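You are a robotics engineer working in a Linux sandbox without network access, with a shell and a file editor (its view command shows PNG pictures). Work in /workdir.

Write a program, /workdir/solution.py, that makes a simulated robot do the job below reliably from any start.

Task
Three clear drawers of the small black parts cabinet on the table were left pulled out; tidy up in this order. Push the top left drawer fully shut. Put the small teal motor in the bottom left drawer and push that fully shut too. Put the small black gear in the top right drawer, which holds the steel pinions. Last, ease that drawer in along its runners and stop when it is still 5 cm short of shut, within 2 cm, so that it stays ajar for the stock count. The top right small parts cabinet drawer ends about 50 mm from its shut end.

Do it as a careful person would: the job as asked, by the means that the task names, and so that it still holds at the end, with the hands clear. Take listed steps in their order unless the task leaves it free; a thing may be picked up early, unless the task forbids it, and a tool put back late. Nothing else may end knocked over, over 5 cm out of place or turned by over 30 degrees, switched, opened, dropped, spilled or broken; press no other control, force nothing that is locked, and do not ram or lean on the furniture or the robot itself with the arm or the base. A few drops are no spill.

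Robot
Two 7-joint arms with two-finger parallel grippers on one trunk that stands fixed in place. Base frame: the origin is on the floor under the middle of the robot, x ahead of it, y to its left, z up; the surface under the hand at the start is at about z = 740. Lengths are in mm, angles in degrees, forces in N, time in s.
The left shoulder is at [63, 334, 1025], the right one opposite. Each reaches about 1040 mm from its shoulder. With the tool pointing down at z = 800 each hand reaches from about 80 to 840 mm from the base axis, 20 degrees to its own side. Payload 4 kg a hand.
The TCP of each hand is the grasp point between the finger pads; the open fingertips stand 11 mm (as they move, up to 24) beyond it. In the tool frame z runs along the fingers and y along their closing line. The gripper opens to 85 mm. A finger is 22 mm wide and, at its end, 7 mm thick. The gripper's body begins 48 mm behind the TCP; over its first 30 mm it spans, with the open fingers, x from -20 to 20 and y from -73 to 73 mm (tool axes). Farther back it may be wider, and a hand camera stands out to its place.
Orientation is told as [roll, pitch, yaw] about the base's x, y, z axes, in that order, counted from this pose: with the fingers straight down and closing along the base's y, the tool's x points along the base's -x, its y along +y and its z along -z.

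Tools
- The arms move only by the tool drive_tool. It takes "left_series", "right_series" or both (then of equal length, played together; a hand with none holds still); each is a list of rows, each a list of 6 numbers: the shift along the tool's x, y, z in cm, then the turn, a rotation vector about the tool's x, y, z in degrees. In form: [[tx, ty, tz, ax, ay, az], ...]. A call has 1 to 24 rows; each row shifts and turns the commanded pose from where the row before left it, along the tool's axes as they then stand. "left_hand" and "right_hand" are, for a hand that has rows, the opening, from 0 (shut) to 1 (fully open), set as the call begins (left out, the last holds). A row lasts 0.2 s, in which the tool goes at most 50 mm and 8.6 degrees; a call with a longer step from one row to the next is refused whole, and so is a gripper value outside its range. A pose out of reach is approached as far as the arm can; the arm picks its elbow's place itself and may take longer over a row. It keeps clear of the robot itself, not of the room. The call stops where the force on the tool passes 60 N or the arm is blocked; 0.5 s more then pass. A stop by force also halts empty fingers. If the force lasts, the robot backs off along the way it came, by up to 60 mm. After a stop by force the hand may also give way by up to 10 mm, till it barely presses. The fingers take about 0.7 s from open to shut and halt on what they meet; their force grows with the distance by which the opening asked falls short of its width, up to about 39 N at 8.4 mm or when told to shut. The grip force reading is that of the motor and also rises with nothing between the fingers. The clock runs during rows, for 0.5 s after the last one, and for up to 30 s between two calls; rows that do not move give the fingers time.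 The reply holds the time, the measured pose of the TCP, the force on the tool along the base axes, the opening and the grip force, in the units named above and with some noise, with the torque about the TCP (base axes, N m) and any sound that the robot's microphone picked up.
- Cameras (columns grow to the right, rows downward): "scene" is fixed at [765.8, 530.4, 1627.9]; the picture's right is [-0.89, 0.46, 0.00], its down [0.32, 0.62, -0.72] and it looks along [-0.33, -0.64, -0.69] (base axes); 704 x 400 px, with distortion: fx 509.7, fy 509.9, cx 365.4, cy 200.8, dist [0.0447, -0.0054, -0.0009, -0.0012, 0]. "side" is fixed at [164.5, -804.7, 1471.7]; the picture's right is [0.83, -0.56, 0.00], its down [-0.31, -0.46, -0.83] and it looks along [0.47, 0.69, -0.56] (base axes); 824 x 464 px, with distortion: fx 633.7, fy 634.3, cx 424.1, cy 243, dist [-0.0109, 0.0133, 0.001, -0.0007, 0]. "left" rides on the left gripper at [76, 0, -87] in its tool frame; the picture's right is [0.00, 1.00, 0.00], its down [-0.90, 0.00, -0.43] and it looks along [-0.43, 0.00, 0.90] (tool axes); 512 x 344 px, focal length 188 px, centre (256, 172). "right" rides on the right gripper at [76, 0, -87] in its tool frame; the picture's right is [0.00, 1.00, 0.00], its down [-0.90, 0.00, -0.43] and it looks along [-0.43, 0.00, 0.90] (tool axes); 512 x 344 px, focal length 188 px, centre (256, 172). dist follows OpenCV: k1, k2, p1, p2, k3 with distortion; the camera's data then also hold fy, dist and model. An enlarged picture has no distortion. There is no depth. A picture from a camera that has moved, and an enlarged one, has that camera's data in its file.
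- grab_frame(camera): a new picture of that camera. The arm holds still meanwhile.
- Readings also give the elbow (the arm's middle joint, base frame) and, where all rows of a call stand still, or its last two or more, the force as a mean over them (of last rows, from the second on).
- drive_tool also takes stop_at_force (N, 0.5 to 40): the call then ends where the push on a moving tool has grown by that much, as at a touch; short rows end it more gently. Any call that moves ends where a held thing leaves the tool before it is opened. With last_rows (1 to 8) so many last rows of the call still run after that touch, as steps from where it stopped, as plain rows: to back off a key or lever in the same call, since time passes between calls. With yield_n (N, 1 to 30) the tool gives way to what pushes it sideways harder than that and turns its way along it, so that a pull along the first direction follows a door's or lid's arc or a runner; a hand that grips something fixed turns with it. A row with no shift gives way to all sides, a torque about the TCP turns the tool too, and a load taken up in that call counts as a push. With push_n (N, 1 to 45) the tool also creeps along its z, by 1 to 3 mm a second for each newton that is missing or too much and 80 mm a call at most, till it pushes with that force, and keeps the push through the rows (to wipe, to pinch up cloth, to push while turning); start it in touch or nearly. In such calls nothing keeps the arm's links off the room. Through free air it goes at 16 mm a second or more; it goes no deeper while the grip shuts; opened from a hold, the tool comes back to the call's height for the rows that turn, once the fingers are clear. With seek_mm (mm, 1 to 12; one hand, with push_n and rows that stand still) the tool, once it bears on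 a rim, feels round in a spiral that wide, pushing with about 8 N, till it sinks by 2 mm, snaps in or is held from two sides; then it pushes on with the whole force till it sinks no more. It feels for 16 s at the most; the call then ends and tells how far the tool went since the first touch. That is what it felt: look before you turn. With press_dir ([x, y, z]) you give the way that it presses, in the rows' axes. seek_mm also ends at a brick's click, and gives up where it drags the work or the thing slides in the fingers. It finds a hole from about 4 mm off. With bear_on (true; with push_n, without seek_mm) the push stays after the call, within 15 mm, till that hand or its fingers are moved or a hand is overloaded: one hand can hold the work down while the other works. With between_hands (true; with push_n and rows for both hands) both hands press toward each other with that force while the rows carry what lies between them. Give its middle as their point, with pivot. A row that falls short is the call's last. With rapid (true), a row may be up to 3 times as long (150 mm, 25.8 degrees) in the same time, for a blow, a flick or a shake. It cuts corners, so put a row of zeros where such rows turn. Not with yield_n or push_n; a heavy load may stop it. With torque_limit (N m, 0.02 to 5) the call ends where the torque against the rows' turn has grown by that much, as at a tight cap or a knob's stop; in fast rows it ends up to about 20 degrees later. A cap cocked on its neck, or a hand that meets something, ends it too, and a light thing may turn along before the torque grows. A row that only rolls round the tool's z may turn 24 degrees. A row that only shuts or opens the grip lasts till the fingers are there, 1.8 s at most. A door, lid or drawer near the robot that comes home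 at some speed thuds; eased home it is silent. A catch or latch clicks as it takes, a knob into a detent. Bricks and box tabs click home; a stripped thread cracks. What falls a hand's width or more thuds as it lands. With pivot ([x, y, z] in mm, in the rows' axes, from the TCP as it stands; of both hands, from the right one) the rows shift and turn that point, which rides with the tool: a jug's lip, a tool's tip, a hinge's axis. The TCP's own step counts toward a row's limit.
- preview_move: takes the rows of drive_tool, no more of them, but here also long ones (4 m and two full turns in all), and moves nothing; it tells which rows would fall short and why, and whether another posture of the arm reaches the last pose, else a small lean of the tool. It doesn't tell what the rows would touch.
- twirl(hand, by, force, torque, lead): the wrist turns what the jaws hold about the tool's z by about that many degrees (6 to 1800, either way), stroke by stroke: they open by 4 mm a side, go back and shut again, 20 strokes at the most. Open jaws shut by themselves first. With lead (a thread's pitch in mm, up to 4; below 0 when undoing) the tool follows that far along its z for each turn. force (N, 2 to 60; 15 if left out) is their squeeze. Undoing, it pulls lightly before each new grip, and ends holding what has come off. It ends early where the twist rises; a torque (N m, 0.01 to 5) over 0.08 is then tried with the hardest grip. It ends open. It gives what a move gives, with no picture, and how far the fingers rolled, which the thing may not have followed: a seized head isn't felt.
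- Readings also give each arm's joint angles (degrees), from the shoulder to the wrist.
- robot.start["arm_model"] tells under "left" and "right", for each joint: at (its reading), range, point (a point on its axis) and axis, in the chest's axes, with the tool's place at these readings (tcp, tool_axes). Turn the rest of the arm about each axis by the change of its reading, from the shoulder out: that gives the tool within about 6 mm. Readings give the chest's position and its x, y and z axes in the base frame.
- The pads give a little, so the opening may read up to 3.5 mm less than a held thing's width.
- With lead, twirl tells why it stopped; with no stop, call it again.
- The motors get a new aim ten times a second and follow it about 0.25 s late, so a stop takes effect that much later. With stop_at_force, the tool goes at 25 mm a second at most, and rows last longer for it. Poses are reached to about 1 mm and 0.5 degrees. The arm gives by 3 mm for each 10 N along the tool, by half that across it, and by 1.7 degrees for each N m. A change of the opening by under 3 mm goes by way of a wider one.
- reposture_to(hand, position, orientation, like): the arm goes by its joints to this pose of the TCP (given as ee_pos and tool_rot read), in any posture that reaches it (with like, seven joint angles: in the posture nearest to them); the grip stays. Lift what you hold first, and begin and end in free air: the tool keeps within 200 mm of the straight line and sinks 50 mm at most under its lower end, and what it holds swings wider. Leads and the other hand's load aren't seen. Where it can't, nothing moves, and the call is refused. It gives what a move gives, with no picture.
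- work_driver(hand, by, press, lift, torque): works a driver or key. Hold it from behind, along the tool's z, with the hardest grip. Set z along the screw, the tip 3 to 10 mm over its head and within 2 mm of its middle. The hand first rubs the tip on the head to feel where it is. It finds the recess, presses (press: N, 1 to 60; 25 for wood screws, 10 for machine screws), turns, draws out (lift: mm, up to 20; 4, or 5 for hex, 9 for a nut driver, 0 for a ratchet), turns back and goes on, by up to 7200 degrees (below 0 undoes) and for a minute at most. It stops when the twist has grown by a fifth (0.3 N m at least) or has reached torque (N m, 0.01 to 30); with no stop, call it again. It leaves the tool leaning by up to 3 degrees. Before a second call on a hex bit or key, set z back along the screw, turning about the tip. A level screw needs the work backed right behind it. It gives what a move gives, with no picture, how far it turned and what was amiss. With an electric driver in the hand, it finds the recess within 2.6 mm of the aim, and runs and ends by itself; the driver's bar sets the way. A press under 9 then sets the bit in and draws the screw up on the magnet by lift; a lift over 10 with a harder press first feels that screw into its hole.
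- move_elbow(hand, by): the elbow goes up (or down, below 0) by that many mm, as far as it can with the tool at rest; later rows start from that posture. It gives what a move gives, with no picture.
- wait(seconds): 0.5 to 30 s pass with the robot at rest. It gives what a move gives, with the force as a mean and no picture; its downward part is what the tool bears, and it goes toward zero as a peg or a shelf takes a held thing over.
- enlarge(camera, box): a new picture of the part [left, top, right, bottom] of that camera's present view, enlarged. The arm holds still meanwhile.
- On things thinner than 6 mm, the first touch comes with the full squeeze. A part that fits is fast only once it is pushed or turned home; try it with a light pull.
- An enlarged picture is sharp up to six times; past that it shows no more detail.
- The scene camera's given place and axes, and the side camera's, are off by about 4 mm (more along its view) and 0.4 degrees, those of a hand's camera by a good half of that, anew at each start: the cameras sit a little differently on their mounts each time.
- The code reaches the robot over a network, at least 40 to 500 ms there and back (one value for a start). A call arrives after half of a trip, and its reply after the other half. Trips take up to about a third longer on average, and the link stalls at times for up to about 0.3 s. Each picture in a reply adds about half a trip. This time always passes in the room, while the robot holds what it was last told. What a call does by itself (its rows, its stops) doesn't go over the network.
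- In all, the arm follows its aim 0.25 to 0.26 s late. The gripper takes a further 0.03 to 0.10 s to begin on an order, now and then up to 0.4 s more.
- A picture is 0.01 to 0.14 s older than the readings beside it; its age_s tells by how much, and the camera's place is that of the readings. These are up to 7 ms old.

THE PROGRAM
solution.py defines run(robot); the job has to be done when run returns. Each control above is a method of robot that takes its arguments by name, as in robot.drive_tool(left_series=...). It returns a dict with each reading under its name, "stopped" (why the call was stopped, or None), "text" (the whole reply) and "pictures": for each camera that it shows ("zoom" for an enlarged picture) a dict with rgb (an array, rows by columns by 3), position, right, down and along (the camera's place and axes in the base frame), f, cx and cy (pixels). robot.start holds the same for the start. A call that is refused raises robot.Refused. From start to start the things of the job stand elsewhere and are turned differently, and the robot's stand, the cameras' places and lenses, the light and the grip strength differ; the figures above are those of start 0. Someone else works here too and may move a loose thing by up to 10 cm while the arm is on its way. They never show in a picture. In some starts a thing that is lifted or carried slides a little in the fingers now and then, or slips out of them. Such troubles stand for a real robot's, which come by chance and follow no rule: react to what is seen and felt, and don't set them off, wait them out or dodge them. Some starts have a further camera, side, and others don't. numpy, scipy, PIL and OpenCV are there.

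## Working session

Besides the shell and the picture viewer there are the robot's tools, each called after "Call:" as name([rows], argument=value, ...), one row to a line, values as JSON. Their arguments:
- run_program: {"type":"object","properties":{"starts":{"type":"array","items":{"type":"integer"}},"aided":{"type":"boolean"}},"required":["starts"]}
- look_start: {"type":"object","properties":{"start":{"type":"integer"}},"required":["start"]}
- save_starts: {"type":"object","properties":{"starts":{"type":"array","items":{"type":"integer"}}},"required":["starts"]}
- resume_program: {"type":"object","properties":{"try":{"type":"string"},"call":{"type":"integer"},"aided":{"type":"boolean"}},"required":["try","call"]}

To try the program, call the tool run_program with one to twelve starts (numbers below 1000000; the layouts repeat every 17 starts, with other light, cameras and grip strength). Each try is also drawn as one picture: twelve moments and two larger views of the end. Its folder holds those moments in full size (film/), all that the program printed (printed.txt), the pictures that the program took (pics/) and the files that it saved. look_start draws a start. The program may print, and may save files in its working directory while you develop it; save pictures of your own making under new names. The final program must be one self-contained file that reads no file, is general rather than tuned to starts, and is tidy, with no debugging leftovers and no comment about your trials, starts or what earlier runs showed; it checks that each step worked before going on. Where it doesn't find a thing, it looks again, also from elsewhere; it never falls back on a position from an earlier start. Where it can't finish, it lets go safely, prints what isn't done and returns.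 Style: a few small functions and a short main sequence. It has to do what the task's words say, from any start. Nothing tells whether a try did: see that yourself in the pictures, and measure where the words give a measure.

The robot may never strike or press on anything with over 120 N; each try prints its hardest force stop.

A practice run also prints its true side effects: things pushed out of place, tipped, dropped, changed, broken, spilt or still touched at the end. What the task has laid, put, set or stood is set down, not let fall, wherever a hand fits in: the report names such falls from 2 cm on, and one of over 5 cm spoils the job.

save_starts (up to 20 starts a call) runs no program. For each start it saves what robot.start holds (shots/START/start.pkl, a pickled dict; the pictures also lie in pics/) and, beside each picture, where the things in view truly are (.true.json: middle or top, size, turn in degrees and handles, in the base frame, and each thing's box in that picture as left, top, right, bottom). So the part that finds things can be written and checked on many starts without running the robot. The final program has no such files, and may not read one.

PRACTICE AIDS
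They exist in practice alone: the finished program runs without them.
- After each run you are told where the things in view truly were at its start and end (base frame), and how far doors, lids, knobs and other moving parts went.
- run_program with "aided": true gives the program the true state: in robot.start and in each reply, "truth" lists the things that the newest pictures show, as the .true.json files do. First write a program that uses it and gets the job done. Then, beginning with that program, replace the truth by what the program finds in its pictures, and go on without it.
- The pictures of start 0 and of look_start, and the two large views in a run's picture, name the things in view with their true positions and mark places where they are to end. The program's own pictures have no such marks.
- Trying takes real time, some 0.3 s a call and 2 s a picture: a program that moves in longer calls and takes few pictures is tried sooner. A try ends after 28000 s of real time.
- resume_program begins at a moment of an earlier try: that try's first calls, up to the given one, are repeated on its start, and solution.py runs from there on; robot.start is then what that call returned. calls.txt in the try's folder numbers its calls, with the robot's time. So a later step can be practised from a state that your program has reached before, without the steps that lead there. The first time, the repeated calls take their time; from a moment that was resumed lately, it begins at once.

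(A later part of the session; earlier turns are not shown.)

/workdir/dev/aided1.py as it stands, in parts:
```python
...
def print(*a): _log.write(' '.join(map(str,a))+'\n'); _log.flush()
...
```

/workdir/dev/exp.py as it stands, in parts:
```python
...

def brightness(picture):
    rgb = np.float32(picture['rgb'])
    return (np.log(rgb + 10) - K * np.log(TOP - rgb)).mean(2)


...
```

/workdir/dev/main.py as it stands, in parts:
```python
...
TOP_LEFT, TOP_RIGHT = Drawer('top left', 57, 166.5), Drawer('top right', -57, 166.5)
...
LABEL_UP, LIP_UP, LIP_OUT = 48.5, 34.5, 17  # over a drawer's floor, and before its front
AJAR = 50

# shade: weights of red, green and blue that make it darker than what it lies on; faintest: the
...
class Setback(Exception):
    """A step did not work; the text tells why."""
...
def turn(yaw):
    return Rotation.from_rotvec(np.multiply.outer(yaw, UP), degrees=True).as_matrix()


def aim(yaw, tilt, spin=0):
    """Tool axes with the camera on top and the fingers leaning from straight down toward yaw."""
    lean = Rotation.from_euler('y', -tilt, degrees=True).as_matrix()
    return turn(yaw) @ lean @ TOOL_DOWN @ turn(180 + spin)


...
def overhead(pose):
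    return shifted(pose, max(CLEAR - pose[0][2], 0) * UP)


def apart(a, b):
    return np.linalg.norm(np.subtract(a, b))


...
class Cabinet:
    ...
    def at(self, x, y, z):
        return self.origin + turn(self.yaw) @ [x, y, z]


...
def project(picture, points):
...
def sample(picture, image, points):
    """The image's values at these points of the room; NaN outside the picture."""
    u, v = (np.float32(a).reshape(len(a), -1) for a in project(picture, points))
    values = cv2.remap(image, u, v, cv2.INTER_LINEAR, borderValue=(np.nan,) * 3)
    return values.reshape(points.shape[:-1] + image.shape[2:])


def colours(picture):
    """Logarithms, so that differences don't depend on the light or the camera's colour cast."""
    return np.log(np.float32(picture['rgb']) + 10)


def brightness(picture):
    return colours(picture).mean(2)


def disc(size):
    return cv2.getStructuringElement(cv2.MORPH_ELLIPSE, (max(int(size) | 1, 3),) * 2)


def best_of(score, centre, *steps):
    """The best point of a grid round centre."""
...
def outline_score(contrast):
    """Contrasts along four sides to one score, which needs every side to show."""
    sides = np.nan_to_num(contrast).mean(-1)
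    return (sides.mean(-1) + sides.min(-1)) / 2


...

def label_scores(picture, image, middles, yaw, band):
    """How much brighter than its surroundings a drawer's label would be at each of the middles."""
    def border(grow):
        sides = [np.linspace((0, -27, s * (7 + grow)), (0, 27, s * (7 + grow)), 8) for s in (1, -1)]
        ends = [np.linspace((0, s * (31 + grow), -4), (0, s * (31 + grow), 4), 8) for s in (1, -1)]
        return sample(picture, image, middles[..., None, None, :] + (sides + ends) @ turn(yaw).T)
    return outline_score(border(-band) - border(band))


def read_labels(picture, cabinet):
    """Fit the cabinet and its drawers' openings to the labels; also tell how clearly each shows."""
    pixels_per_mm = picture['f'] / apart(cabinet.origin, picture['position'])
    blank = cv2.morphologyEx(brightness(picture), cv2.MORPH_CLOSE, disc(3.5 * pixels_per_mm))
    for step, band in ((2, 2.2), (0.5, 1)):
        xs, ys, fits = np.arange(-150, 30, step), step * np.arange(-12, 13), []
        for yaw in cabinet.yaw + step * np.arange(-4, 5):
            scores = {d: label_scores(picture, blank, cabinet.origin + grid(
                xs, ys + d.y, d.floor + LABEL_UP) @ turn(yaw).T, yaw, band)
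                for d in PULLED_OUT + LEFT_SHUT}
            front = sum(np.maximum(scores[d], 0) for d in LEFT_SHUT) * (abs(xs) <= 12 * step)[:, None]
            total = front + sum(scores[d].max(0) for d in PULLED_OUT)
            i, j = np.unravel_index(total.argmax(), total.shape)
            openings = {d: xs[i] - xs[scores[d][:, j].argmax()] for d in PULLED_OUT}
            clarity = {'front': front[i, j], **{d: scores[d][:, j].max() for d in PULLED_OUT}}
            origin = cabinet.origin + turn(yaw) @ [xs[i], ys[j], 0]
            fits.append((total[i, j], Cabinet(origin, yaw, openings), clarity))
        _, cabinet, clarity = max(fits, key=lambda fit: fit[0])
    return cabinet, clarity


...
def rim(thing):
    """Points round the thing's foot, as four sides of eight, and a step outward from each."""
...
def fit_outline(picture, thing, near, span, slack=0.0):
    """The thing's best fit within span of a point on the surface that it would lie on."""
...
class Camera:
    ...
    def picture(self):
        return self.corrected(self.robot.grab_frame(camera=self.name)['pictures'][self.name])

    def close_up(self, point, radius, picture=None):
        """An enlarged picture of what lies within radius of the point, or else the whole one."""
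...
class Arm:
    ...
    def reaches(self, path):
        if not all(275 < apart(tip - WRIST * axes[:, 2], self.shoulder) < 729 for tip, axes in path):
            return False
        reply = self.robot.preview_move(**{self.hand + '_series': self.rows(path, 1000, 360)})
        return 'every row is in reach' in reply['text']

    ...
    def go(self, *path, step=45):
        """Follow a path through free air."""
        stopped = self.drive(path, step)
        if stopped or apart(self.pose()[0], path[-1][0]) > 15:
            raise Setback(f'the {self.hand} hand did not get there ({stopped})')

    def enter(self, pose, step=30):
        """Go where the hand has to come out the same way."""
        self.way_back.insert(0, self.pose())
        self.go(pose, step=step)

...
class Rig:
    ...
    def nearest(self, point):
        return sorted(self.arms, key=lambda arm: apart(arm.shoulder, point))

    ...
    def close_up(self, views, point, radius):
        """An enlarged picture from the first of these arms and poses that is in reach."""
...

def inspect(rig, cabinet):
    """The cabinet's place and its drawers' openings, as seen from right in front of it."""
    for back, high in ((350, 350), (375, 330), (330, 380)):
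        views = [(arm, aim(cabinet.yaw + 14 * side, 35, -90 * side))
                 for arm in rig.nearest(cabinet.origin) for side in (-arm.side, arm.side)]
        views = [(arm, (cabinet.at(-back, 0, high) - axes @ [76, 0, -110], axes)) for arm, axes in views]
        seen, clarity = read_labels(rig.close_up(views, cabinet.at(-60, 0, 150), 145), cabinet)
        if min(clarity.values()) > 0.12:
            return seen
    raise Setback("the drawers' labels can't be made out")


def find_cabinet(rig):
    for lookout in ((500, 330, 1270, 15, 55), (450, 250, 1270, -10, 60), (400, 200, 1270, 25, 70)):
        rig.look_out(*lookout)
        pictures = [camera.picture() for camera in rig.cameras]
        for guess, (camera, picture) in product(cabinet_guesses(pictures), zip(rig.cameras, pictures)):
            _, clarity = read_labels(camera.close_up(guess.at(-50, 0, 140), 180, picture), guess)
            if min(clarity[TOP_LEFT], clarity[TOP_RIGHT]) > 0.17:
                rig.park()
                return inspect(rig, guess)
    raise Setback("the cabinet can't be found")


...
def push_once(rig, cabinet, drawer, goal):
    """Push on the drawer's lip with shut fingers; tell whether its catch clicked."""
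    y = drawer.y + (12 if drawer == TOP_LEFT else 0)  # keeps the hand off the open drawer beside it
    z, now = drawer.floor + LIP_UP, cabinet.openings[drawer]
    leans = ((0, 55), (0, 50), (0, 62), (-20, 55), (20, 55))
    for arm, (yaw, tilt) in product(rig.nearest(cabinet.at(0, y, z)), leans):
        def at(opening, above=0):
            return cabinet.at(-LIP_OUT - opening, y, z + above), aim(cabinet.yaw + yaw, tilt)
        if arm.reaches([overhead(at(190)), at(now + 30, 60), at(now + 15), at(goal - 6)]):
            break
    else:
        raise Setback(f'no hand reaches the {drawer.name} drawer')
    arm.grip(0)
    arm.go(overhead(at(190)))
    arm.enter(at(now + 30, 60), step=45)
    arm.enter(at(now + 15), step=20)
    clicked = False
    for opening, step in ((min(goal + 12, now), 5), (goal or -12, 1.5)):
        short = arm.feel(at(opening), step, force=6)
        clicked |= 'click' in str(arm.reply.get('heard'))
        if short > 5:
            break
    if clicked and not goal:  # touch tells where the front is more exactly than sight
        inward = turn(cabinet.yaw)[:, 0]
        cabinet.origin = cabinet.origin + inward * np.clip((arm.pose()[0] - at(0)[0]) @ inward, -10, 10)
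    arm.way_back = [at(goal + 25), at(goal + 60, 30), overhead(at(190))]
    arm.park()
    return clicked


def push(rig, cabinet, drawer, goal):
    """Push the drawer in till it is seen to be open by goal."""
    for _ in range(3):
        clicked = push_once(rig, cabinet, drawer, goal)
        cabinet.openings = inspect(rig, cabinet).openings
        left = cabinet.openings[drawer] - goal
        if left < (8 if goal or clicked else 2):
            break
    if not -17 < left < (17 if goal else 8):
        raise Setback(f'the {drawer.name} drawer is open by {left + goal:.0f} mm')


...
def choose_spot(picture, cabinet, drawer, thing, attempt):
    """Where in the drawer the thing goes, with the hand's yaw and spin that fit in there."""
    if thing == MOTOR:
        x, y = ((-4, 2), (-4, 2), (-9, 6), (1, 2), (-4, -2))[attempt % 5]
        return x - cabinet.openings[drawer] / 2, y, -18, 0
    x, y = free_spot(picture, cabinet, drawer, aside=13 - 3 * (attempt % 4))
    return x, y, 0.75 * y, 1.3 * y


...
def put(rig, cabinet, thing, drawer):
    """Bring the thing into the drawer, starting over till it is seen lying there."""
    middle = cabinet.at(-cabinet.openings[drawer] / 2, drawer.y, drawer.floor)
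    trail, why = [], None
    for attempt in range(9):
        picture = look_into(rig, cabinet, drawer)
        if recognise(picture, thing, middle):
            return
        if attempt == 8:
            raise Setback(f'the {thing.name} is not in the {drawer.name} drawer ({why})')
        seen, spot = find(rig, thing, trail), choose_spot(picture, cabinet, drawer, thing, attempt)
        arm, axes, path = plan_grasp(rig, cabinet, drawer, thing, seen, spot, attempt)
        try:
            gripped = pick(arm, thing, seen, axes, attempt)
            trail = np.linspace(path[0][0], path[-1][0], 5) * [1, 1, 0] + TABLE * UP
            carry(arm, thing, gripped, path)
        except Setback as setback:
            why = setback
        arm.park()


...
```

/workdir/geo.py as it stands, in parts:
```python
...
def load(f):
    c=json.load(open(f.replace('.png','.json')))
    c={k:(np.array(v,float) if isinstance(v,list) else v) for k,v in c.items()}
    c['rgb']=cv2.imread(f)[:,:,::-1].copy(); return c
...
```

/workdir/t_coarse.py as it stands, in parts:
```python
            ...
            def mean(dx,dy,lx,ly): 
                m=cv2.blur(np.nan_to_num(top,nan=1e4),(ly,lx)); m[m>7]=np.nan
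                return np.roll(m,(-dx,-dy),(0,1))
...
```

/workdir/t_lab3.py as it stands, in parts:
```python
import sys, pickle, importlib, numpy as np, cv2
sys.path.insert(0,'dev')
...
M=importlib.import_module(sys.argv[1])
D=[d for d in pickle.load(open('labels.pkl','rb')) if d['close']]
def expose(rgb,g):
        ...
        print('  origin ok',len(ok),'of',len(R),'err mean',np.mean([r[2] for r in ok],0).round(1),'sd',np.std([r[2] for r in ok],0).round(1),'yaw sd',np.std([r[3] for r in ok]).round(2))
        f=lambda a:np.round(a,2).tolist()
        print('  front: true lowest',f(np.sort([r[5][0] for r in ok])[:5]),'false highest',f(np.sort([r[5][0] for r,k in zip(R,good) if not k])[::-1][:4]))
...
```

```bash
cd /workdir && cp dev/main.py dev/main_v6.py && python3 - <<'EOF'
s=open('dev/main.py').read()
a=s.index("def label_scores("); b=s.index("    for step, band in ((2, 2.2), (0.5, 1)):")
s=s[:a]+'''def label_scores(picture, paper, ink, middles, yaw, band):
    """How well a drawer's label, bright and with dark lettering, fits at each of the middles."""
    def seen(image, points):
        return sample(picture, image, middles[..., None, None, :] + points @ turn(yaw).T)

    def border(grow):
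        sides = [np.linspace((0, -27, s * (7 + grow)), (0, 27, s * (7 + grow)), 8) for s in (1, -1)]
        ends = [np.linspace((0, s * (31 + grow), -4), (0, s * (31 + grow), 4), 8) for s in (1, -1)]
        return seen(paper, sides + ends)

    lettering = np.nan_to_num(seen(ink, [np.linspace((0, -19, 0), (0, 19, 0), 8)])).mean((-1, -2))
    return outline_score(np.tanh(border(-band) - border(band))) * np.minimum(0.4 + 2.4 * lettering, 1)


def read_labels(picture, cabinet):
    """Fit the cabinet and its drawers' openings to the labels; also tell how clearly each shows."""
    pixels_per_mm = picture['f'] / apart(cabinet.origin, picture['position'])
    highlights = -np.log(262 - np.float32(picture['rgb'])).mean(2)  # tell white from nearly white
    tones = brightness(picture) + 0.6 * highlights
    paper = cv2.morphologyEx(tones, cv2.MORPH_CLOSE, disc(3.5 * pixels_per_mm))
    ink = cv2.blur(paper - tones, (5, 5))
'''+s[b:]
s=s.replace("((2, 2.2), (0.5, 1)):","((2, 2.2), (0.5, 1.6)):")
s=s.replace("label_scores(picture, blank, cabinet.origin","label_scores(picture, paper, ink, cabinet.origin")
a=s.index("def inspect("); b=s.index("def find_cabinet(")
s=s[:a]+'''def inspect(rig, cabinet, *drawers):
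    """The cabinet's place and these drawers' openings, as seen from right in front of it."""
    arms = rig.nearest(cabinet.origin)
    for back, high in ((350, 350), (360, 350), (375, 330), (330, 380)):
        views = [(arm, aim(cabinet.yaw + 14 * side, 35, -90 * side))
                 for arm in arms for side in (-arm.side, arm.side)]
        views = [(arm, (cabinet.at(-back, 0, high) - axes @ [76, 0, -110], axes)) for arm, axes in views]
        seen, clarity = read_labels(rig.close_up(views, cabinet.at(-60, 0, 150), 145), cabinet)
        if min(clarity[label] for label in ('front', *drawers)) > LEGIBLE:
            return seen
        arms.reverse()
    raise Setback("the drawers' labels can't be made out")


'''+s[b:]
s=s.replace("if min(clarity[TOP_LEFT], clarity[TOP_RIGHT]) > 0.17:","if min(clarity[TOP_LEFT], clarity[TOP_RIGHT]) > LEGIBLE:")
s=s.replace("return inspect(rig, guess)","return inspect(rig, guess, TOP_LEFT, TOP_RIGHT)")
s=s.replace("AJAR = 50\n","FULLY_OUT, AJAR = 117, 50\nLEGIBLE = 0.15  # the least clarity at which a label counts as seen\n")
s=s.replace("    z, now = drawer.floor + LIP_UP, cabinet.openings[drawer]\n","    z = drawer.floor + LIP_UP\n")
s=s.replace('''        if arm.reaches([overhead(at(190)), at(now + 30, 60), at(now + 15), at(goal - 6)]):
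''','''        high, near, ready = overhead(at(190)), at(FULLY_OUT + 25, 60), at(FULLY_OUT + 10)
        if arm.reaches([high, near, ready, at(goal - 6)]):
''')
s=s.replace('''    arm.go(overhead(at(190)))
    arm.enter(at(now + 30, 60), step=45)
    arm.enter(at(now + 15), step=20)
''','''    arm.go(high)
    arm.enter(near, step=45)
    arm.enter(ready, step=20)
''')
s=s.replace("((min(goal + 12, now), 5), (goal or -12, 1.5))","((goal + 12, 5), (goal or -12, 1.5))")
s=s.replace("at(goal + 60, 30), overhead(at(190))]","at(goal + 60, 30), high]")
s=s.replace("inspect(rig, cabinet).openings","inspect(rig, cabinet, drawer).openings")
s=s.replace('''        x, y = ((-4, 2), (-4, 2), (-9, 6), (1, 2), (-4, -2))[attempt % 5]
        return x - cabinet.openings[drawer] / 2, y, -18, 0
''','''        x, y = ((-59, 2), (-59, 2), (-54, 2), (-64, 6), (-59, -2))[attempt % 5]
        return x, y, -18, 0
''')
s=s.replace("cabinet.at(-cabinet.openings[drawer] / 2, drawer.y, drawer.floor)","cabinet.at(-FULLY_OUT / 2 + 5, drawer.y, drawer.floor)")
open('dev/main.py','w').write(s)
t=open('t_lab3.py').read().replace("np.round(a,2).tolist()","np.round(np.float64(a),2).tolist()").replace("if d['close']]","if d['close']!=bool(int(os.environ.get('FAR',0)))]").replace("import sys,","import os, sys,")
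open('t_lab3.py','w').write(t)
EOF
export OMP_NUM_THREADS=1 OPENBLAS_NUM_THREADS=1 MALLOC_TRIM_THRESHOLD_=1000000000 MALLOC_MMAP_THRESHOLD_=1000000000
time python3 t_lab3.py main "[0.35,1,2.5]" 1; FAR=1 python3 t_lab3.py main "[1,2.5]" 1
```

```text
gain 0.35
  origin ok 89 of 89 err mean [ 2.1 -0.4] sd [2.1 1.5] yaw sd 0.32
  front: true lowest [0.08, 0.17, 0.19, 0.22, 0.22] false highest []
   TL sd 1.4 true lowest [0.07, 0.11, 0.21, 0.29, 0.3, 0.35] false 0 []
   BL sd 0.8 true lowest [0.04, 0.06, 0.15, 0.18, 0.18, 0.18] false 1 0.02
   TR sd 1.2 true lowest [0.13, 0.13, 0.16, 0.16, 0.3, 0.32] false 0 []
gain 1
  origin ok 89 of 89 err mean [ 2.1 -0.4] sd [2.1 1.5] yaw sd 0.32
  front: true lowest [0.32, 0.34, 0.35, 0.38, 0.4] false highest []
   TL sd 1.3 true lowest [0.43, 0.49, 0.53, 0.57, 0.57, 0.57] false 0 []
   BL sd 0.8 true lowest [0.21, 0.25, 0.32, 0.32, 0.34, 0.35] false 0 []
   TR sd 1.2 true lowest [0.18, 0.42, 0.48, 0.5, 0.5, 0.51] false 0 []
gain 2.5
  origin ok 86 of 89 err mean [ 2.1 -0.4] sd [2.1 1.6] yaw sd 0.32
  front: true lowest [0.68, 0.7, 0.72, 0.73, 0.79] false highest [0.15, 0.15, 0.14]
   TL sd 1.3 true lowest [0.29, 0.29, 0.42, 0.45, 0.61, 0.65] false 3 [0.07, 0.06, 0.06]
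   BL sd 0.9 true lowest [0.04, 0.3, 0.3, 0.32, 0.33, 0.36] false 6 [0.08, 0.08, 0.07, 0.05]
   TR sd 1.1 true lowest [0.24, 0.29, 0.29, 0.39, 0.41, 0.52] false 3 [0.14, 0.13, 0.11]
gain 1
  origin ok 24 of 32 err mean [ 0.8 -1.6] sd [4.4 3.2] yaw sd 0.4
  front: true lowest [0.07, 0.07, 0.09, 0.1, 0.1] false highest [0.11, 0.1, 0.1, 0.1]
   TL sd 1.9 true lowest [0.39, 0.49, 0.67, 0.7, 0.71, 0.72] false 9 [0.91, 0.91, 0.9, 0.84]
   BL sd 2.0 true lowest [0.2, 0.35, 0.36, 0.39, 0.43, 0.43] false 9 [0.73, 0.71, 0.68, 0.5]
   TR sd 1.7 true lowest [0.09, 0.22, 0.22, 0.31, 0.32, 0.57] false 9 [0.87, 0.87, 0.79, 0.61]
gain 2.5
  origin ok 22 of 32 err mean [-0.2 -1.2] sd [4.3 3.4] yaw sd 0.52
  front: true lowest [0.18, 0.21, 0.22, 0.23, 0.24] false highest [0.29, 0.27, 0.21, 0.21]
   TL sd 1.0 true lowest [0.08, 0.28, 0.28, 0.33, 0.53, 0.56] false 11 [0.74, 0.72, 0.59, 0.44]
   BL sd 1.0 true lowest [0.06, 0.08, 0.14, 0.14, 0.15, 0.33] false 12 [0.42, 0.37, 0.33, 0.28]
   TR sd 0.5 true lowest [0.25, 0.25, 0.45, 0.45, 0.47, 0.49] false 10 [0.78, 0.58, 0.55, 0.53]/workdir/t_lab3.py:28: DeprecationWarning: Conversion of an array with ndim > 0 to a scalar is deprecated, and will error in future. Ensure you extract a single element from your array before performing this operation. (Deprecated NumPy 1.25.)
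  f=lambda a:np.round(np.float64(a),2).tolist()

real	5m3.298s
user	9m18.137s
sys	0m0.458s
```

```bash
cd /workdir && cat > t_rec3.py <<'EOF'
import os, sys, glob, pickle, importlib, numpy as np, cv2, warnings
warnings.simplefilter('ignore')
sys.path.insert(0,'dev'); cv2.setNumThreads(1)
from multiprocessing import Pool
M=importlib.import_module(sys.argv[1]); TH={'motor':M.MOTOR,'gear':M.GEAR}
def expose(rgb,g): return rgb if g==1 else np.uint8(255*np.clip((rgb/255.)**2.2*g,0,1)**(1/2.2)+0.5)
def one(a):
    f,gs=a; out=[]
    with open(f,'rb') as h:
        k=0
        while True:
            try: p,n,near,span,t=pickle.load(h)
            except EOFError: break
            k+=1
            if t is None: continue
            th=TH[n]; foot=np.array(t[0])-[0,0,th.height/2]; d=np.abs(foot-near)
            pos=d[:2].max()<span-3 and d[2]<14; neg=d[:2].max()>span+60 or d[2]>100
            u,v=M.project(p,near)
            if not(pos or neg) or not(0<=u<p['rgb'].shape[1] and 0<=v<p['rgb'].shape[0]): continue
            kind='drawer' if near[2]>748 and span==45 and abs(near[2]-751.5)<.1 or near[2]>900 else 'near' if span==25 else 'far'
            for g in gs:
                if g>1 and np.percentile(p['rgb'].mean(2),80)>235: continue
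                s=M.fit_outline({**p,'rgb':expose(p['rgb'],g)},th,near,span)
                out.append((f.split('/')[1],k,n,kind,pos,g,s.clarity,M.apart(s.foot[:2],foot[:2])))
    return out
if __name__=='__main__':
    gs=eval(sys.argv[2]); fs=sorted(sum((glob.glob(f'runs/{r}_*/rec.pkl') for r in sys.argv[3].split(',')),[]))
    with Pool(2) as P: R=sum(P.map(one,[(f,gs) for f in fs],1),[])
    pickle.dump(R,open('rec3.pkl','wb'))
    for n in TH:
      for kind in ('far','near','drawer'):
        for g in gs:
            S=[r for r in R if r[2]==n and r[3]==kind and r[5]==g]; T=[r for r in S if r[4]]; F=[r for r in S if not r[4]]
            hit=[r for r in T if r[6]>TH[n].faintest and r[7]<14]
            print(n,kind,'gain',g,'hit',len(hit),'/',len(T),'wrong place',sum(r[6]>TH[n].faintest and r[7]>=14 for r in T),'err p50/p95',np.round(np.percentile([r[7] for r in hit] or [0],[50,95]),1),'clar p5',round(np.percentile([r[6] for r in T] or [0],5),2),'false',sum(r[6]>TH[n].faintest for r in F),'/',len(F))
EOF
export OMP_NUM_THREADS=1 OPENBLAS_NUM_THREADS=1 MALLOC_TRIM_THRESHOLD_=1000000000 MALLOC_MMAP_THRESHOLD_=1000000000
ls runs/*/rec.pkl | cut -d/ -f2 | cut -c1-3 | uniq -c | tr '\n' ' '; time python3 t_rec3.py main "[1,2.5,4]" 011,012,013,017,022
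```

```text
      4 010       8 011       9 012      10 013       1 016       6 017       6 018      12 022 motor far gain 1 hit 26 / 26 wrong place 0 err p50/p95 [3.3 6. ] clar p5 0.3 false 0 / 2
motor far gain 2.5 hit 15 / 26 wrong place 0 err p50/p95 [2.5 6.1] clar p5 0.0 false 0 / 2
motor far gain 4 hit 12 / 26 wrong place 0 err p50/p95 [2.8 5.9] clar p5 0.0 false 0 / 2
motor near gain 1 hit 177 / 177 wrong place 0 err p50/p95 [2.1 5.4] clar p5 0.33 false 0 / 12
motor near gain 2.5 hit 124 / 172 wrong place 0 err p50/p95 [1.6 5.1] clar p5 0.0 false 0 / 12
motor near gain 4 hit 86 / 172 wrong place 0 err p50/p95 [1.6 4.7] clar p5 0.0 false 0 / 12
motor drawer gain 1 hit 43 / 43 wrong place 0 err p50/p95 [2.7 6. ] clar p5 0.36 false 0 / 52
motor drawer gain 2.5 hit 43 / 43 wrong place 0 err p50/p95 [2.8 5.9] clar p5 0.37 false 0 / 52
motor drawer gain 4 hit 40 / 43 wrong place 0 err p50/p95 [2.8 6.8] clar p5 0.03 false 0 / 52
gear far gain 1 hit 26 / 26 wrong place 0 err p50/p95 [3.4 6.4] clar p5 0.79 false 0 / 60
gear far gain 2.5 hit 22 / 22 wrong place 0 err p50/p95 [3.4 6.5] clar p5 0.9 false 3 / 58
gear far gain 4 hit 22 / 22 wrong place 0 err p50/p95 [3.4 6.5] clar p5 0.9 false 3 / 58
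gear near gain 1 hit 171 / 171 wrong place 0 err p50/p95 [1.5 5.2] clar p5 0.71 false 0 / 317
gear near gain 2.5 hit 157 / 158 wrong place 0 err p50/p95 [1.4 5.2] clar p5 0.7 false 0 / 303
gear near gain 4 hit 154 / 158 wrong place 0 err p50/p95 [1.5 5.2] clar p5 0.72 false 0 / 303
gear drawer gain 1 hit 37 / 37 wrong place 0 err p50/p95 [3.3 4.8] clar p5 0.88 false 0 / 55
gear drawer gain 2.5 hit 37 / 37 wrong place 0 err p50/p95 [3.3 4.8] clar p5 0.89 false 0 / 55
gear drawer gain 4 hit 37 / 37 wrong place 0 err p50/p95 [3.3 4.8] clar p5 0.9 false 0 / 55
real	1m19.986s
user	2m33.275s
sys	0m0.546s
```

```bash
cd /workdir && python3 - <<'EOF'
s=open('dev/main.py').read()
a=s.index("def colours("); b=s.index("def brightness(")
s=s[:a]+'''def colours(picture):
    """Logarithms, so that differences don't depend on the light or the camera's colour cast.

    What is burnt out to white gets back the tint of the other light parts of the picture.
    """
    rgb = picture['rgb']
    logs, light, burnt = np.log(np.float32(rgb) + 10), rgb.min(2) > 140, rgb.max(2) > 250
    if np.any(light & ~burnt):
        tints = logs - logs.min(2, keepdims=True)
        logs[light & burnt] += np.median(tints[light & ~burnt], 0) - tints[light & burnt]
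    return logs


'''+s[b:]
open('dev/exp.py','w').write(s)
EOF
export OMP_NUM_THREADS=1 OPENBLAS_NUM_THREADS=1 MALLOC_TRIM_THRESHOLD_=1000000000 MALLOC_MMAP_THRESHOLD_=1000000000
time python3 t_rec3.py exp "[1,2.5,4]" 011,012,013,017,022
```

```text
motor far gain 1 hit 26 / 26 wrong place 0 err p50/p95 [3.3 6.4] clar p5 0.3 false 0 / 2
motor far gain 2.5 hit 19 / 26 wrong place 0 err p50/p95 [3.5 6.3] clar p5 0.0 false 0 / 2
motor far gain 4 hit 12 / 26 wrong place 0 err p50/p95 [2.8 5.1] clar p5 0.0 false 0 / 2
motor near gain 1 hit 177 / 177 wrong place 0 err p50/p95 [2.1 5.5] clar p5 0.33 false 0 / 12
motor near gain 2.5 hit 166 / 172 wrong place 0 err p50/p95 [1.9 5.6] clar p5 0.29 false 1 / 12
motor near gain 4 hit 131 / 172 wrong place 0 err p50/p95 [2.1 5. ] clar p5 0.0 false 0 / 12
motor drawer gain 1 hit 43 / 43 wrong place 0 err p50/p95 [2.7 6. ] clar p5 0.36 false 0 / 52
motor drawer gain 2.5 hit 43 / 43 wrong place 0 err p50/p95 [2.8 6. ] clar p5 0.37 false 0 / 52
motor drawer gain 4 hit 43 / 43 wrong place 0 err p50/p95 [2.8 6. ] clar p5 0.35 false 0 / 52
gear far gain 1 hit 26 / 26 wrong place 0 err p50/p95 [3.4 6.4] clar p5 0.79 false 0 / 60
gear far gain 2.5 hit 22 / 22 wrong place 0 err p50/p95 [3.4 6.7] clar p5 0.9 false 3 / 58
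gear far gain 4 hit 22 / 22 wrong place 0 err p50/p95 [3.4 6.5] clar p5 0.9 false 4 / 58
gear near gain 1 hit 171 / 171 wrong place 0 err p50/p95 [1.5 5.2] clar p5 0.71 false 0 / 317
gear near gain 2.5 hit 158 / 158 wrong place 0 err p50/p95 [1.5 5.2] clar p5 0.72 false 0 / 303
gear near gain 4 hit 158 / 158 wrong place 0 err p50/p95 [1.5 5.2] clar p5 0.74 false 0 / 303
gear drawer gain 1 hit 37 / 37 wrong place 0 err p50/p95 [3.3 4.8] clar p5 0.88 false 0 / 55
gear drawer gain 2.5 hit 37 / 37 wrong place 0 err p50/p95 [3.3 4.8] clar p5 0.89 false 0 / 55
gear drawer gain 4 hit 37 / 37 wrong place 0 err p50/p95 [3.3 4.8] clar p5 0.89 false 0 / 55
real	1m56.457s
user	3m45.207s
sys	0m0.367s
```

```bash
cd /workdir && cp dev/exp.py dev/main.py && cat dev/main.py dev/harness.py > solution.py && cat > t_miss.py <<'EOF'
import sys, pickle, importlib, numpy as np, cv2, warnings
warnings.simplefilter('ignore'); sys.argv=[sys.argv[0]]+(sys.argv[1:] or ['main'])
from t_rec3 import *
R=pickle.load(open('rec3.pkl','rb'))
miss=[r for r in R if r[4] and r[6]<=TH[r[2]].faintest] if len(sys.argv)<3 else [r for r in R if not r[4] and r[6]>TH[r[2]].faintest]
tiles=[]
for r in miss[::max(1,len(miss)//20)][:24]:
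    with open(f'runs/{r[0]}/rec.pkl','rb') as h:
        for _ in range(r[1]): p,n,near,span,t=pickle.load(h)
    th=TH[n]; p={**p,'rgb':expose(p['rgb'],r[5])}; s=M.fit_outline(p,th,near,span)
    image=cv2.GaussianBlur(M.colours(p),(0,0),max(0.7*p['f']/M.apart(near,p['position']),.5))
    top=np.concatenate([M.rim(th)[0]*k for k in (0.5,0.7,0.85)]).reshape(-1,3)@M.turn(s.yaw).T
    own=M.sample(p,image,s.foot+top+th.height*M.UP); own=own[np.argsort(own@th.shade)[:len(own)//2]].mean(0)
    ring=M.turn(np.arange(0,360,3))[:,:2,0]@[p['right'],p['down']]
    ground=np.nanpercentile(M.sample(p,image,s.foot+th.height/2*M.UP+(th.length/2+25)*ring),50,axis=0); d=own-ground
    print(r[0],r[1],r[3],r[5],'clar',round(s.clarity,2),'err',round(r[7]),'g-r',round(d[1]-d[0],2),'b-g',round(d[2]-d[1],2),'own',(np.exp(own)-10).round(),'ground',(np.exp(ground)-10).round())
    im=p['rgb'][...,::-1].copy(); u,v=M.project(p,s.foot); cv2.circle(im,(int(u),int(v)),4,(0,0,255),-1); tiles.append(cv2.resize(im,(200,200)))
while len(tiles)%6: tiles.append(np.zeros((200,200,3),np.uint8))
cv2.imwrite('v/a.jpg',np.vstack([np.hstack(tiles[i:i+6]) for i in range(0,len(tiles),6)]))
EOF
python3 t_miss.py main
```

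```text
011_start57 2 near 4 clar 0.18 err 5 g-r 0.12 b-g 0.13 own [138. 164. 169.] ground [271. 283. 255.]
011_start58 3 near 4 clar 0.0 err 23 g-r -0.0 b-g 0.01 own [227. 257. 249.] ground [255. 289. 277.]
011_start61 2 near 4 clar 0.0 err 3 g-r 0.04 b-g 0.06 own [139. 163. 170.] ground [255. 286. 281.]
011_start62 3 near 4 clar 0.0 err 2 g-r 0.04 b-g 0.04 own [156. 181. 191.] ground [255. 284. 286.]
012_start67 3 near 4 clar 0.0 err 5 g-r 0.02 b-g 0.01 own [171. 189. 203.] ground [255. 277. 296.]
012_start68 4 near 4 clar 0.0 err 13 g-r 0.0 b-g 0.01 own [207. 233. 229.] ground [255. 286. 280.]
012_start71 3 near 4 clar 0.0 err 5 g-r 0.03 b-g 0.1 own [141. 164. 174.] ground [255. 285. 272.]
012_start73 2 near 4 clar 0.0 err 2 g-r -0.0 b-g 0.04 own [159. 172. 170.] ground [255. 277. 260.]
013_start73 4 near 2.5 clar 0.0 err 5 g-r 0.03 b-g 0.03 own [133. 141. 137.] ground [261. 268. 254.]
013_start74 3 near 4 clar 0.0 err 5 g-r 0.01 b-g 0.12 own [164. 186. 191.] ground [255. 287. 260.]
013_start78 3 near 4 clar 0.19 err 1 g-r 0.15 b-g 0.14 own [146. 182. 192.] ground [264. 280. 255.]
013_start81 8 near 4 clar 0.0 err 3 g-r 0.0 b-g 0.08 own [146. 165. 167.] ground [255. 288. 267.]
013_start82 12 near 4 clar 0.0 err 13 g-r 0.0 b-g 0.02 own [209. 220. 212.] ground [258. 271. 255.]
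017_start87 3 near 2.5 clar 0.0 err 5 g-r -0.01 b-g 0.08 own [156. 172. 170.] ground [255. 284. 259.]
017_start88 2 near 4 clar 0.0 err 7 g-r 0.02 b-g 0.0 own [164. 196. 210.] ground [255. 296. 316.]
017_start93 3 near 4 clar 0.0 err 4 g-r 0.02 b-g 0.02 own [168. 187. 196.] ground [255. 280. 287.]
022_start106 2 far 4 clar 0.0 err 6 g-r 0.06 b-g 0.08 own [143. 167. 177.] ground [255. 279. 271.]
022_start107 2 far 4 clar 0.0 err 5 g-r 0.02 b-g 0.04 own [154. 173. 178.] ground [255. 282. 278.]
022_start107 9 far 2.5 clar 0.0 err 2 g-r 0.03 b-g 0.09 own [130. 144. 147.] ground [255. 275. 255.]
022_start107 11 far 4 clar 0.0 err 8 g-r 0.01 b-g 0.01 own [199. 215. 216.] ground [255. 273. 271.]
022_start116 5 far 4 clar 0.0 err 5 g-r 0.05 b-g 0.13 own [148. 166. 174.] ground [263. 280. 255.]
022_start118 3 far 4 clar 0.0 err 6 g-r -0.0 b-g 0.02 own [196. 213. 208.] ground [255. 278. 266.]
022_start87 8 far 2.5 clar 0.0 err 5 g-r 0.08 b-g 0.1 own [145. 161. 160.] ground [279. 285. 254.]
```

Call:
run_program(starts=[113,129,134,121], aided=true)

```text
start 113: the program ran to its end; ended at 404 s after 201 calls; force stops 0; side effects: none; picture: runs/024_start113/film.png
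truly, at the start (base frame, mm): top left small parts cabinet drawer middle [770.0, 27.0, 925.0], slid to 80.0 (shut 0.0, open 117.0); spare motor middle [429.0, 281.0, 756.0], turned 62.0 degrees; bottom left small parts cabinet drawer inside top [742.0, 27.0, 752.0], turned -90.0 degrees; bottom left small parts cabinet drawer middle [740.0, 27.0, 770.0], slid to 110.0 (shut 0.0, open 117.0); small spur gear middle [352.0, 48.0, 746.0], turned 161.0 degrees; top right small parts cabinet drawer inside top [741.0, -87.0, 906.0], turned -90.0 degrees; top right small parts cabinet drawer middle [740.0, -87.0, 925.0], slid to 110.0 (shut 0.0, open 117.0); parts scale tare button middle [474.0, -105.0, 759.0], slid to -0.0 (shut 0.0, open 2.0); pinion gear middle [693.0, -88.0, 912.0], turned -9.0 degrees; pinion gear middle [698.0, -57.0, 912.0], turned 115.0 degrees
truly, at the end (base frame, mm): top left small parts cabinet drawer middle [850.0, 27.0, 925.0], slid to -0.0 (shut 0.0, open 117.0); spare motor middle [829.0, 29.0, 768.0], turned 73.0 degrees; bottom left small parts cabinet drawer middle [850.0, 27.0, 770.0], slid to -0.0 (shut 0.0, open 117.0); small spur gear middle [814.0, -99.0, 913.0], turned 107.0 degrees; top right small parts cabinet drawer inside top [801.0, -87.0, 906.0], turned -90.0 degrees; top right small parts cabinet drawer middle [800.0, -87.0, 925.0], slid to 50.2 (shut 0.0, open 117.0); hand brush middle [560.0, -600.0, 999.0], turned -90.0 degrees
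truly, parts that move: top left small parts cabinet drawer slides from 0 (shut) to 117 (open) mm: 80 at the start, -0 to 80 on the way, -0 at the end; bottom left small parts cabinet drawer slides from 0 (shut) to 117 (open) mm: 110 at the start, -0 to 110 on the way, -0 at the end; top right small parts cabinet drawer slides from 0 (shut) to 117 (open) mm: 110 at the start, 50.2 to 110.4 on the way, 50.2 at the end; parts scale tare button slides from 0 (shut) to 2 (open) mm: -0 at the start, -0 to -0 on the way, -0 at the end; middle left small parts cabinet drawer slides from 0 (shut) to 117 (open) mm: 0 at the start, 0 to 0 on the way, 0 at the end; middle right small parts cabinet drawer slides from 0 (shut) to 117 (open) mm: 0 at the start, 0 to 0 on the way, 0 at the end
Done; the top right drawer is open by 50 mm.

start 129: the program ran to its end; ended at 365 s after 221 calls; force stops 0; side effects: none; picture: runs/024_start129/film.png
truly, at the start (base frame, mm): top left small parts cabinet drawer middle [920.0, -23.0, 925.0], slid to 80.0 (shut 0.0, open 117.0); spare motor middle [476.0, 210.0, 756.0], turned -162.0 degrees; bottom left small parts cabinet drawer inside top [891.0, -23.0, 752.0], turned -90.0 degrees; bottom left small parts cabinet drawer middle [890.0, -23.0, 770.0], slid to 110.0 (shut 0.0, open 117.0); small spur gear middle [399.0, 26.0, 746.0], turned 171.0 degrees; top right small parts cabinet drawer inside top [891.0, -137.0, 906.0], turned -90.0 degrees; top right small parts cabinet drawer middle [890.0, -137.0, 925.0], slid to 110.0 (shut 0.0, open 117.0)
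truly, at the end (base frame, mm): top left small parts cabinet drawer middle [1000.0, -23.0, 925.0], slid to -0.0 (shut 0.0, open 117.0); spare motor middle [985.0, -22.0, 768.0], turned -108.0 degrees; bottom left small parts cabinet drawer middle [1000.0, -23.0, 770.0], slid to -0.0 (shut 0.0, open 117.0); small spur gear middle [961.0, -152.0, 913.0], turned 134.0 degrees; top right small parts cabinet drawer inside top [950.0, -137.0, 906.0], turned -90.0 degrees; top right small parts cabinet drawer middle [948.0, -137.0, 925.0], slid to 51.8 (shut 0.0, open 117.0)
truly, parts that move: top left small parts cabinet drawer slides from 0 (shut) to 117 (open) mm: 80 at the start, -0 to 80 on the way, -0 at the end; bottom left small parts cabinet drawer slides from 0 (shut) to 117 (open) mm: 110 at the start, -0 to 110.1 on the way, -0 at the end; top right small parts cabinet drawer slides from 0 (shut) to 117 (open) mm: 110 at the start, 51.8 to 116.6 on the way, 51.8 at the end; parts scale tare button slides from 0 (shut) to 2 (open) mm: -0 at the start, -0 to -0 on the way, -0 at the end; middle left small parts cabinet drawer slides from 0 (shut) to 117 (open) mm: 0 at the start, 0 to 0 on the way, 0 at the end
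Done; the top right drawer is open by 52 mm.

start 134: the program ran to its end; ended at 354 s after 199 calls; force stops 0; side effects: none; picture: runs/024_start134/film.png
truly, at the start (base frame, mm): top left small parts cabinet drawer middle [870.0, -173.0, 925.0], slid to 80.0 (shut 0.0, open 117.0); spare motor middle [375.0, -40.0, 756.0], turned 71.0 degrees; bottom left small parts cabinet drawer inside top [841.0, -173.0, 752.0], turned -90.0 degrees; bottom left small parts cabinet drawer middle [840.0, -173.0, 770.0], slid to 110.0 (shut 0.0, open 117.0); small spur gear middle [528.0, -104.0, 746.0], turned 25.0 degrees; top right small parts cabinet drawer middle [840.0, -287.0, 925.0], slid to 110.0 (shut 0.0, open 117.0)
truly, at the end (base frame, mm): top left small parts cabinet drawer middle [950.0, -173.0, 925.0], slid to -0.0 (shut 0.0, open 117.0); spare motor middle [931.0, -174.0, 768.0], turned 71.0 degrees; bottom left small parts cabinet drawer middle [950.0, -173.0, 770.0], slid to -0.0 (shut 0.0, open 117.0); small spur gear middle [915.0, -298.0, 913.0], turned 4.0 degrees; top right small parts cabinet drawer inside top [901.0, -287.0, 906.0], turned -90.0 degrees; top right small parts cabinet drawer middle [899.0, -287.0, 925.0], slid to 50.8 (shut 0.0, open 117.0)
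truly, parts that move: top left small parts cabinet drawer slides from 0 (shut) to 117 (open) mm: 80 at the start, 0 to 80 on the way, -0 at the end; bottom left small parts cabinet drawer slides from 0 (shut) to 117 (open) mm: 110 at the start, -0 to 110 on the way, -0 at the end; top right small parts cabinet drawer slides from 0 (shut) to 117 (open) mm: 110 at the start, 50.8 to 110.3 on the way, 50.8 at the end; parts scale tare button slides from 0 (shut) to 2 (open) mm: -0 at the start, -0 to -0 on the way, -0 at the end; middle left small parts cabinet drawer slides from 0 (shut) to 117 (open) mm: 0 at the start, 0 to 0 on the way, 0 at the end
Done; the top right drawer is open by 51 mm.

start 121: the program ran to its end; ended at 313 s after 162 calls; force stops 0; side effects: none; picture: runs/024_start121/film.png
truly, at the start (base frame, mm): top left small parts cabinet drawer middle [870.0, -73.0, 925.0], slid to 80.0 (shut 0.0, open 117.0); spare motor middle [326.0, 60.0, 756.0], turned 83.0 degrees; bottom left small parts cabinet drawer inside top [841.0, -73.0, 752.0], turned -90.0 degrees; bottom left small parts cabinet drawer middle [840.0, -73.0, 770.0], slid to 110.0 (shut 0.0, open 117.0); small spur gear middle [541.0, 120.0, 746.0], turned 85.0 degrees; top right small parts cabinet drawer inside top [841.0, -187.0, 906.0], turned -90.0 degrees; top right small parts cabinet drawer middle [840.0, -187.0, 925.0], slid to 110.0 (shut 0.0, open 117.0)
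truly, at the end (base frame, mm): top left small parts cabinet drawer middle [950.0, -73.0, 925.0], slid to -0.0 (shut 0.0, open 117.0); spare motor middle [929.0, -73.0, 768.0], turned 73.0 degrees; bottom left small parts cabinet drawer inside top [951.0, -73.0, 752.0], turned -90.0 degrees; bottom left small parts cabinet drawer middle [950.0, -73.0, 770.0], slid to -0.0 (shut 0.0, open 117.0); small spur gear middle [913.0, -201.0, 913.0], turned 84.0 degrees; top right small parts cabinet drawer inside top [901.0, -187.0, 906.0], turned -90.0 degrees; top right small parts cabinet drawer middle [900.0, -187.0, 925.0], slid to 50.0 (shut 0.0, open 117.0)
truly, parts that move: top left small parts cabinet drawer slides from 0 (shut) to 117 (open) mm: 80 at the start, -0 to 80 on the way, -0 at the end; bottom left small parts cabinet drawer slides from 0 (shut) to 117 (open) mm: 110 at the start, -0 to 110 on the way, -0 at the end; top right small parts cabinet drawer slides from 0 (shut) to 117 (open) mm: 110 at the start, 50 to 116 on the way, 50 at the end; parts scale tare button slides from 0 (shut) to 2 (open) mm: -0 at the start, -0 to -0 on the way, -0 at the end; middle left small parts cabinet drawer slides from 0 (shut) to 117 (open) mm: 0 at the start, 0 to 0 on the way, 0 at the end; middle right small parts cabinet drawer slides from 0 (shut) to 117 (open) mm: 0 at the start, 0 to 0 on the way, 0 at the end
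Done; the top right drawer is open by 50 mm.
```

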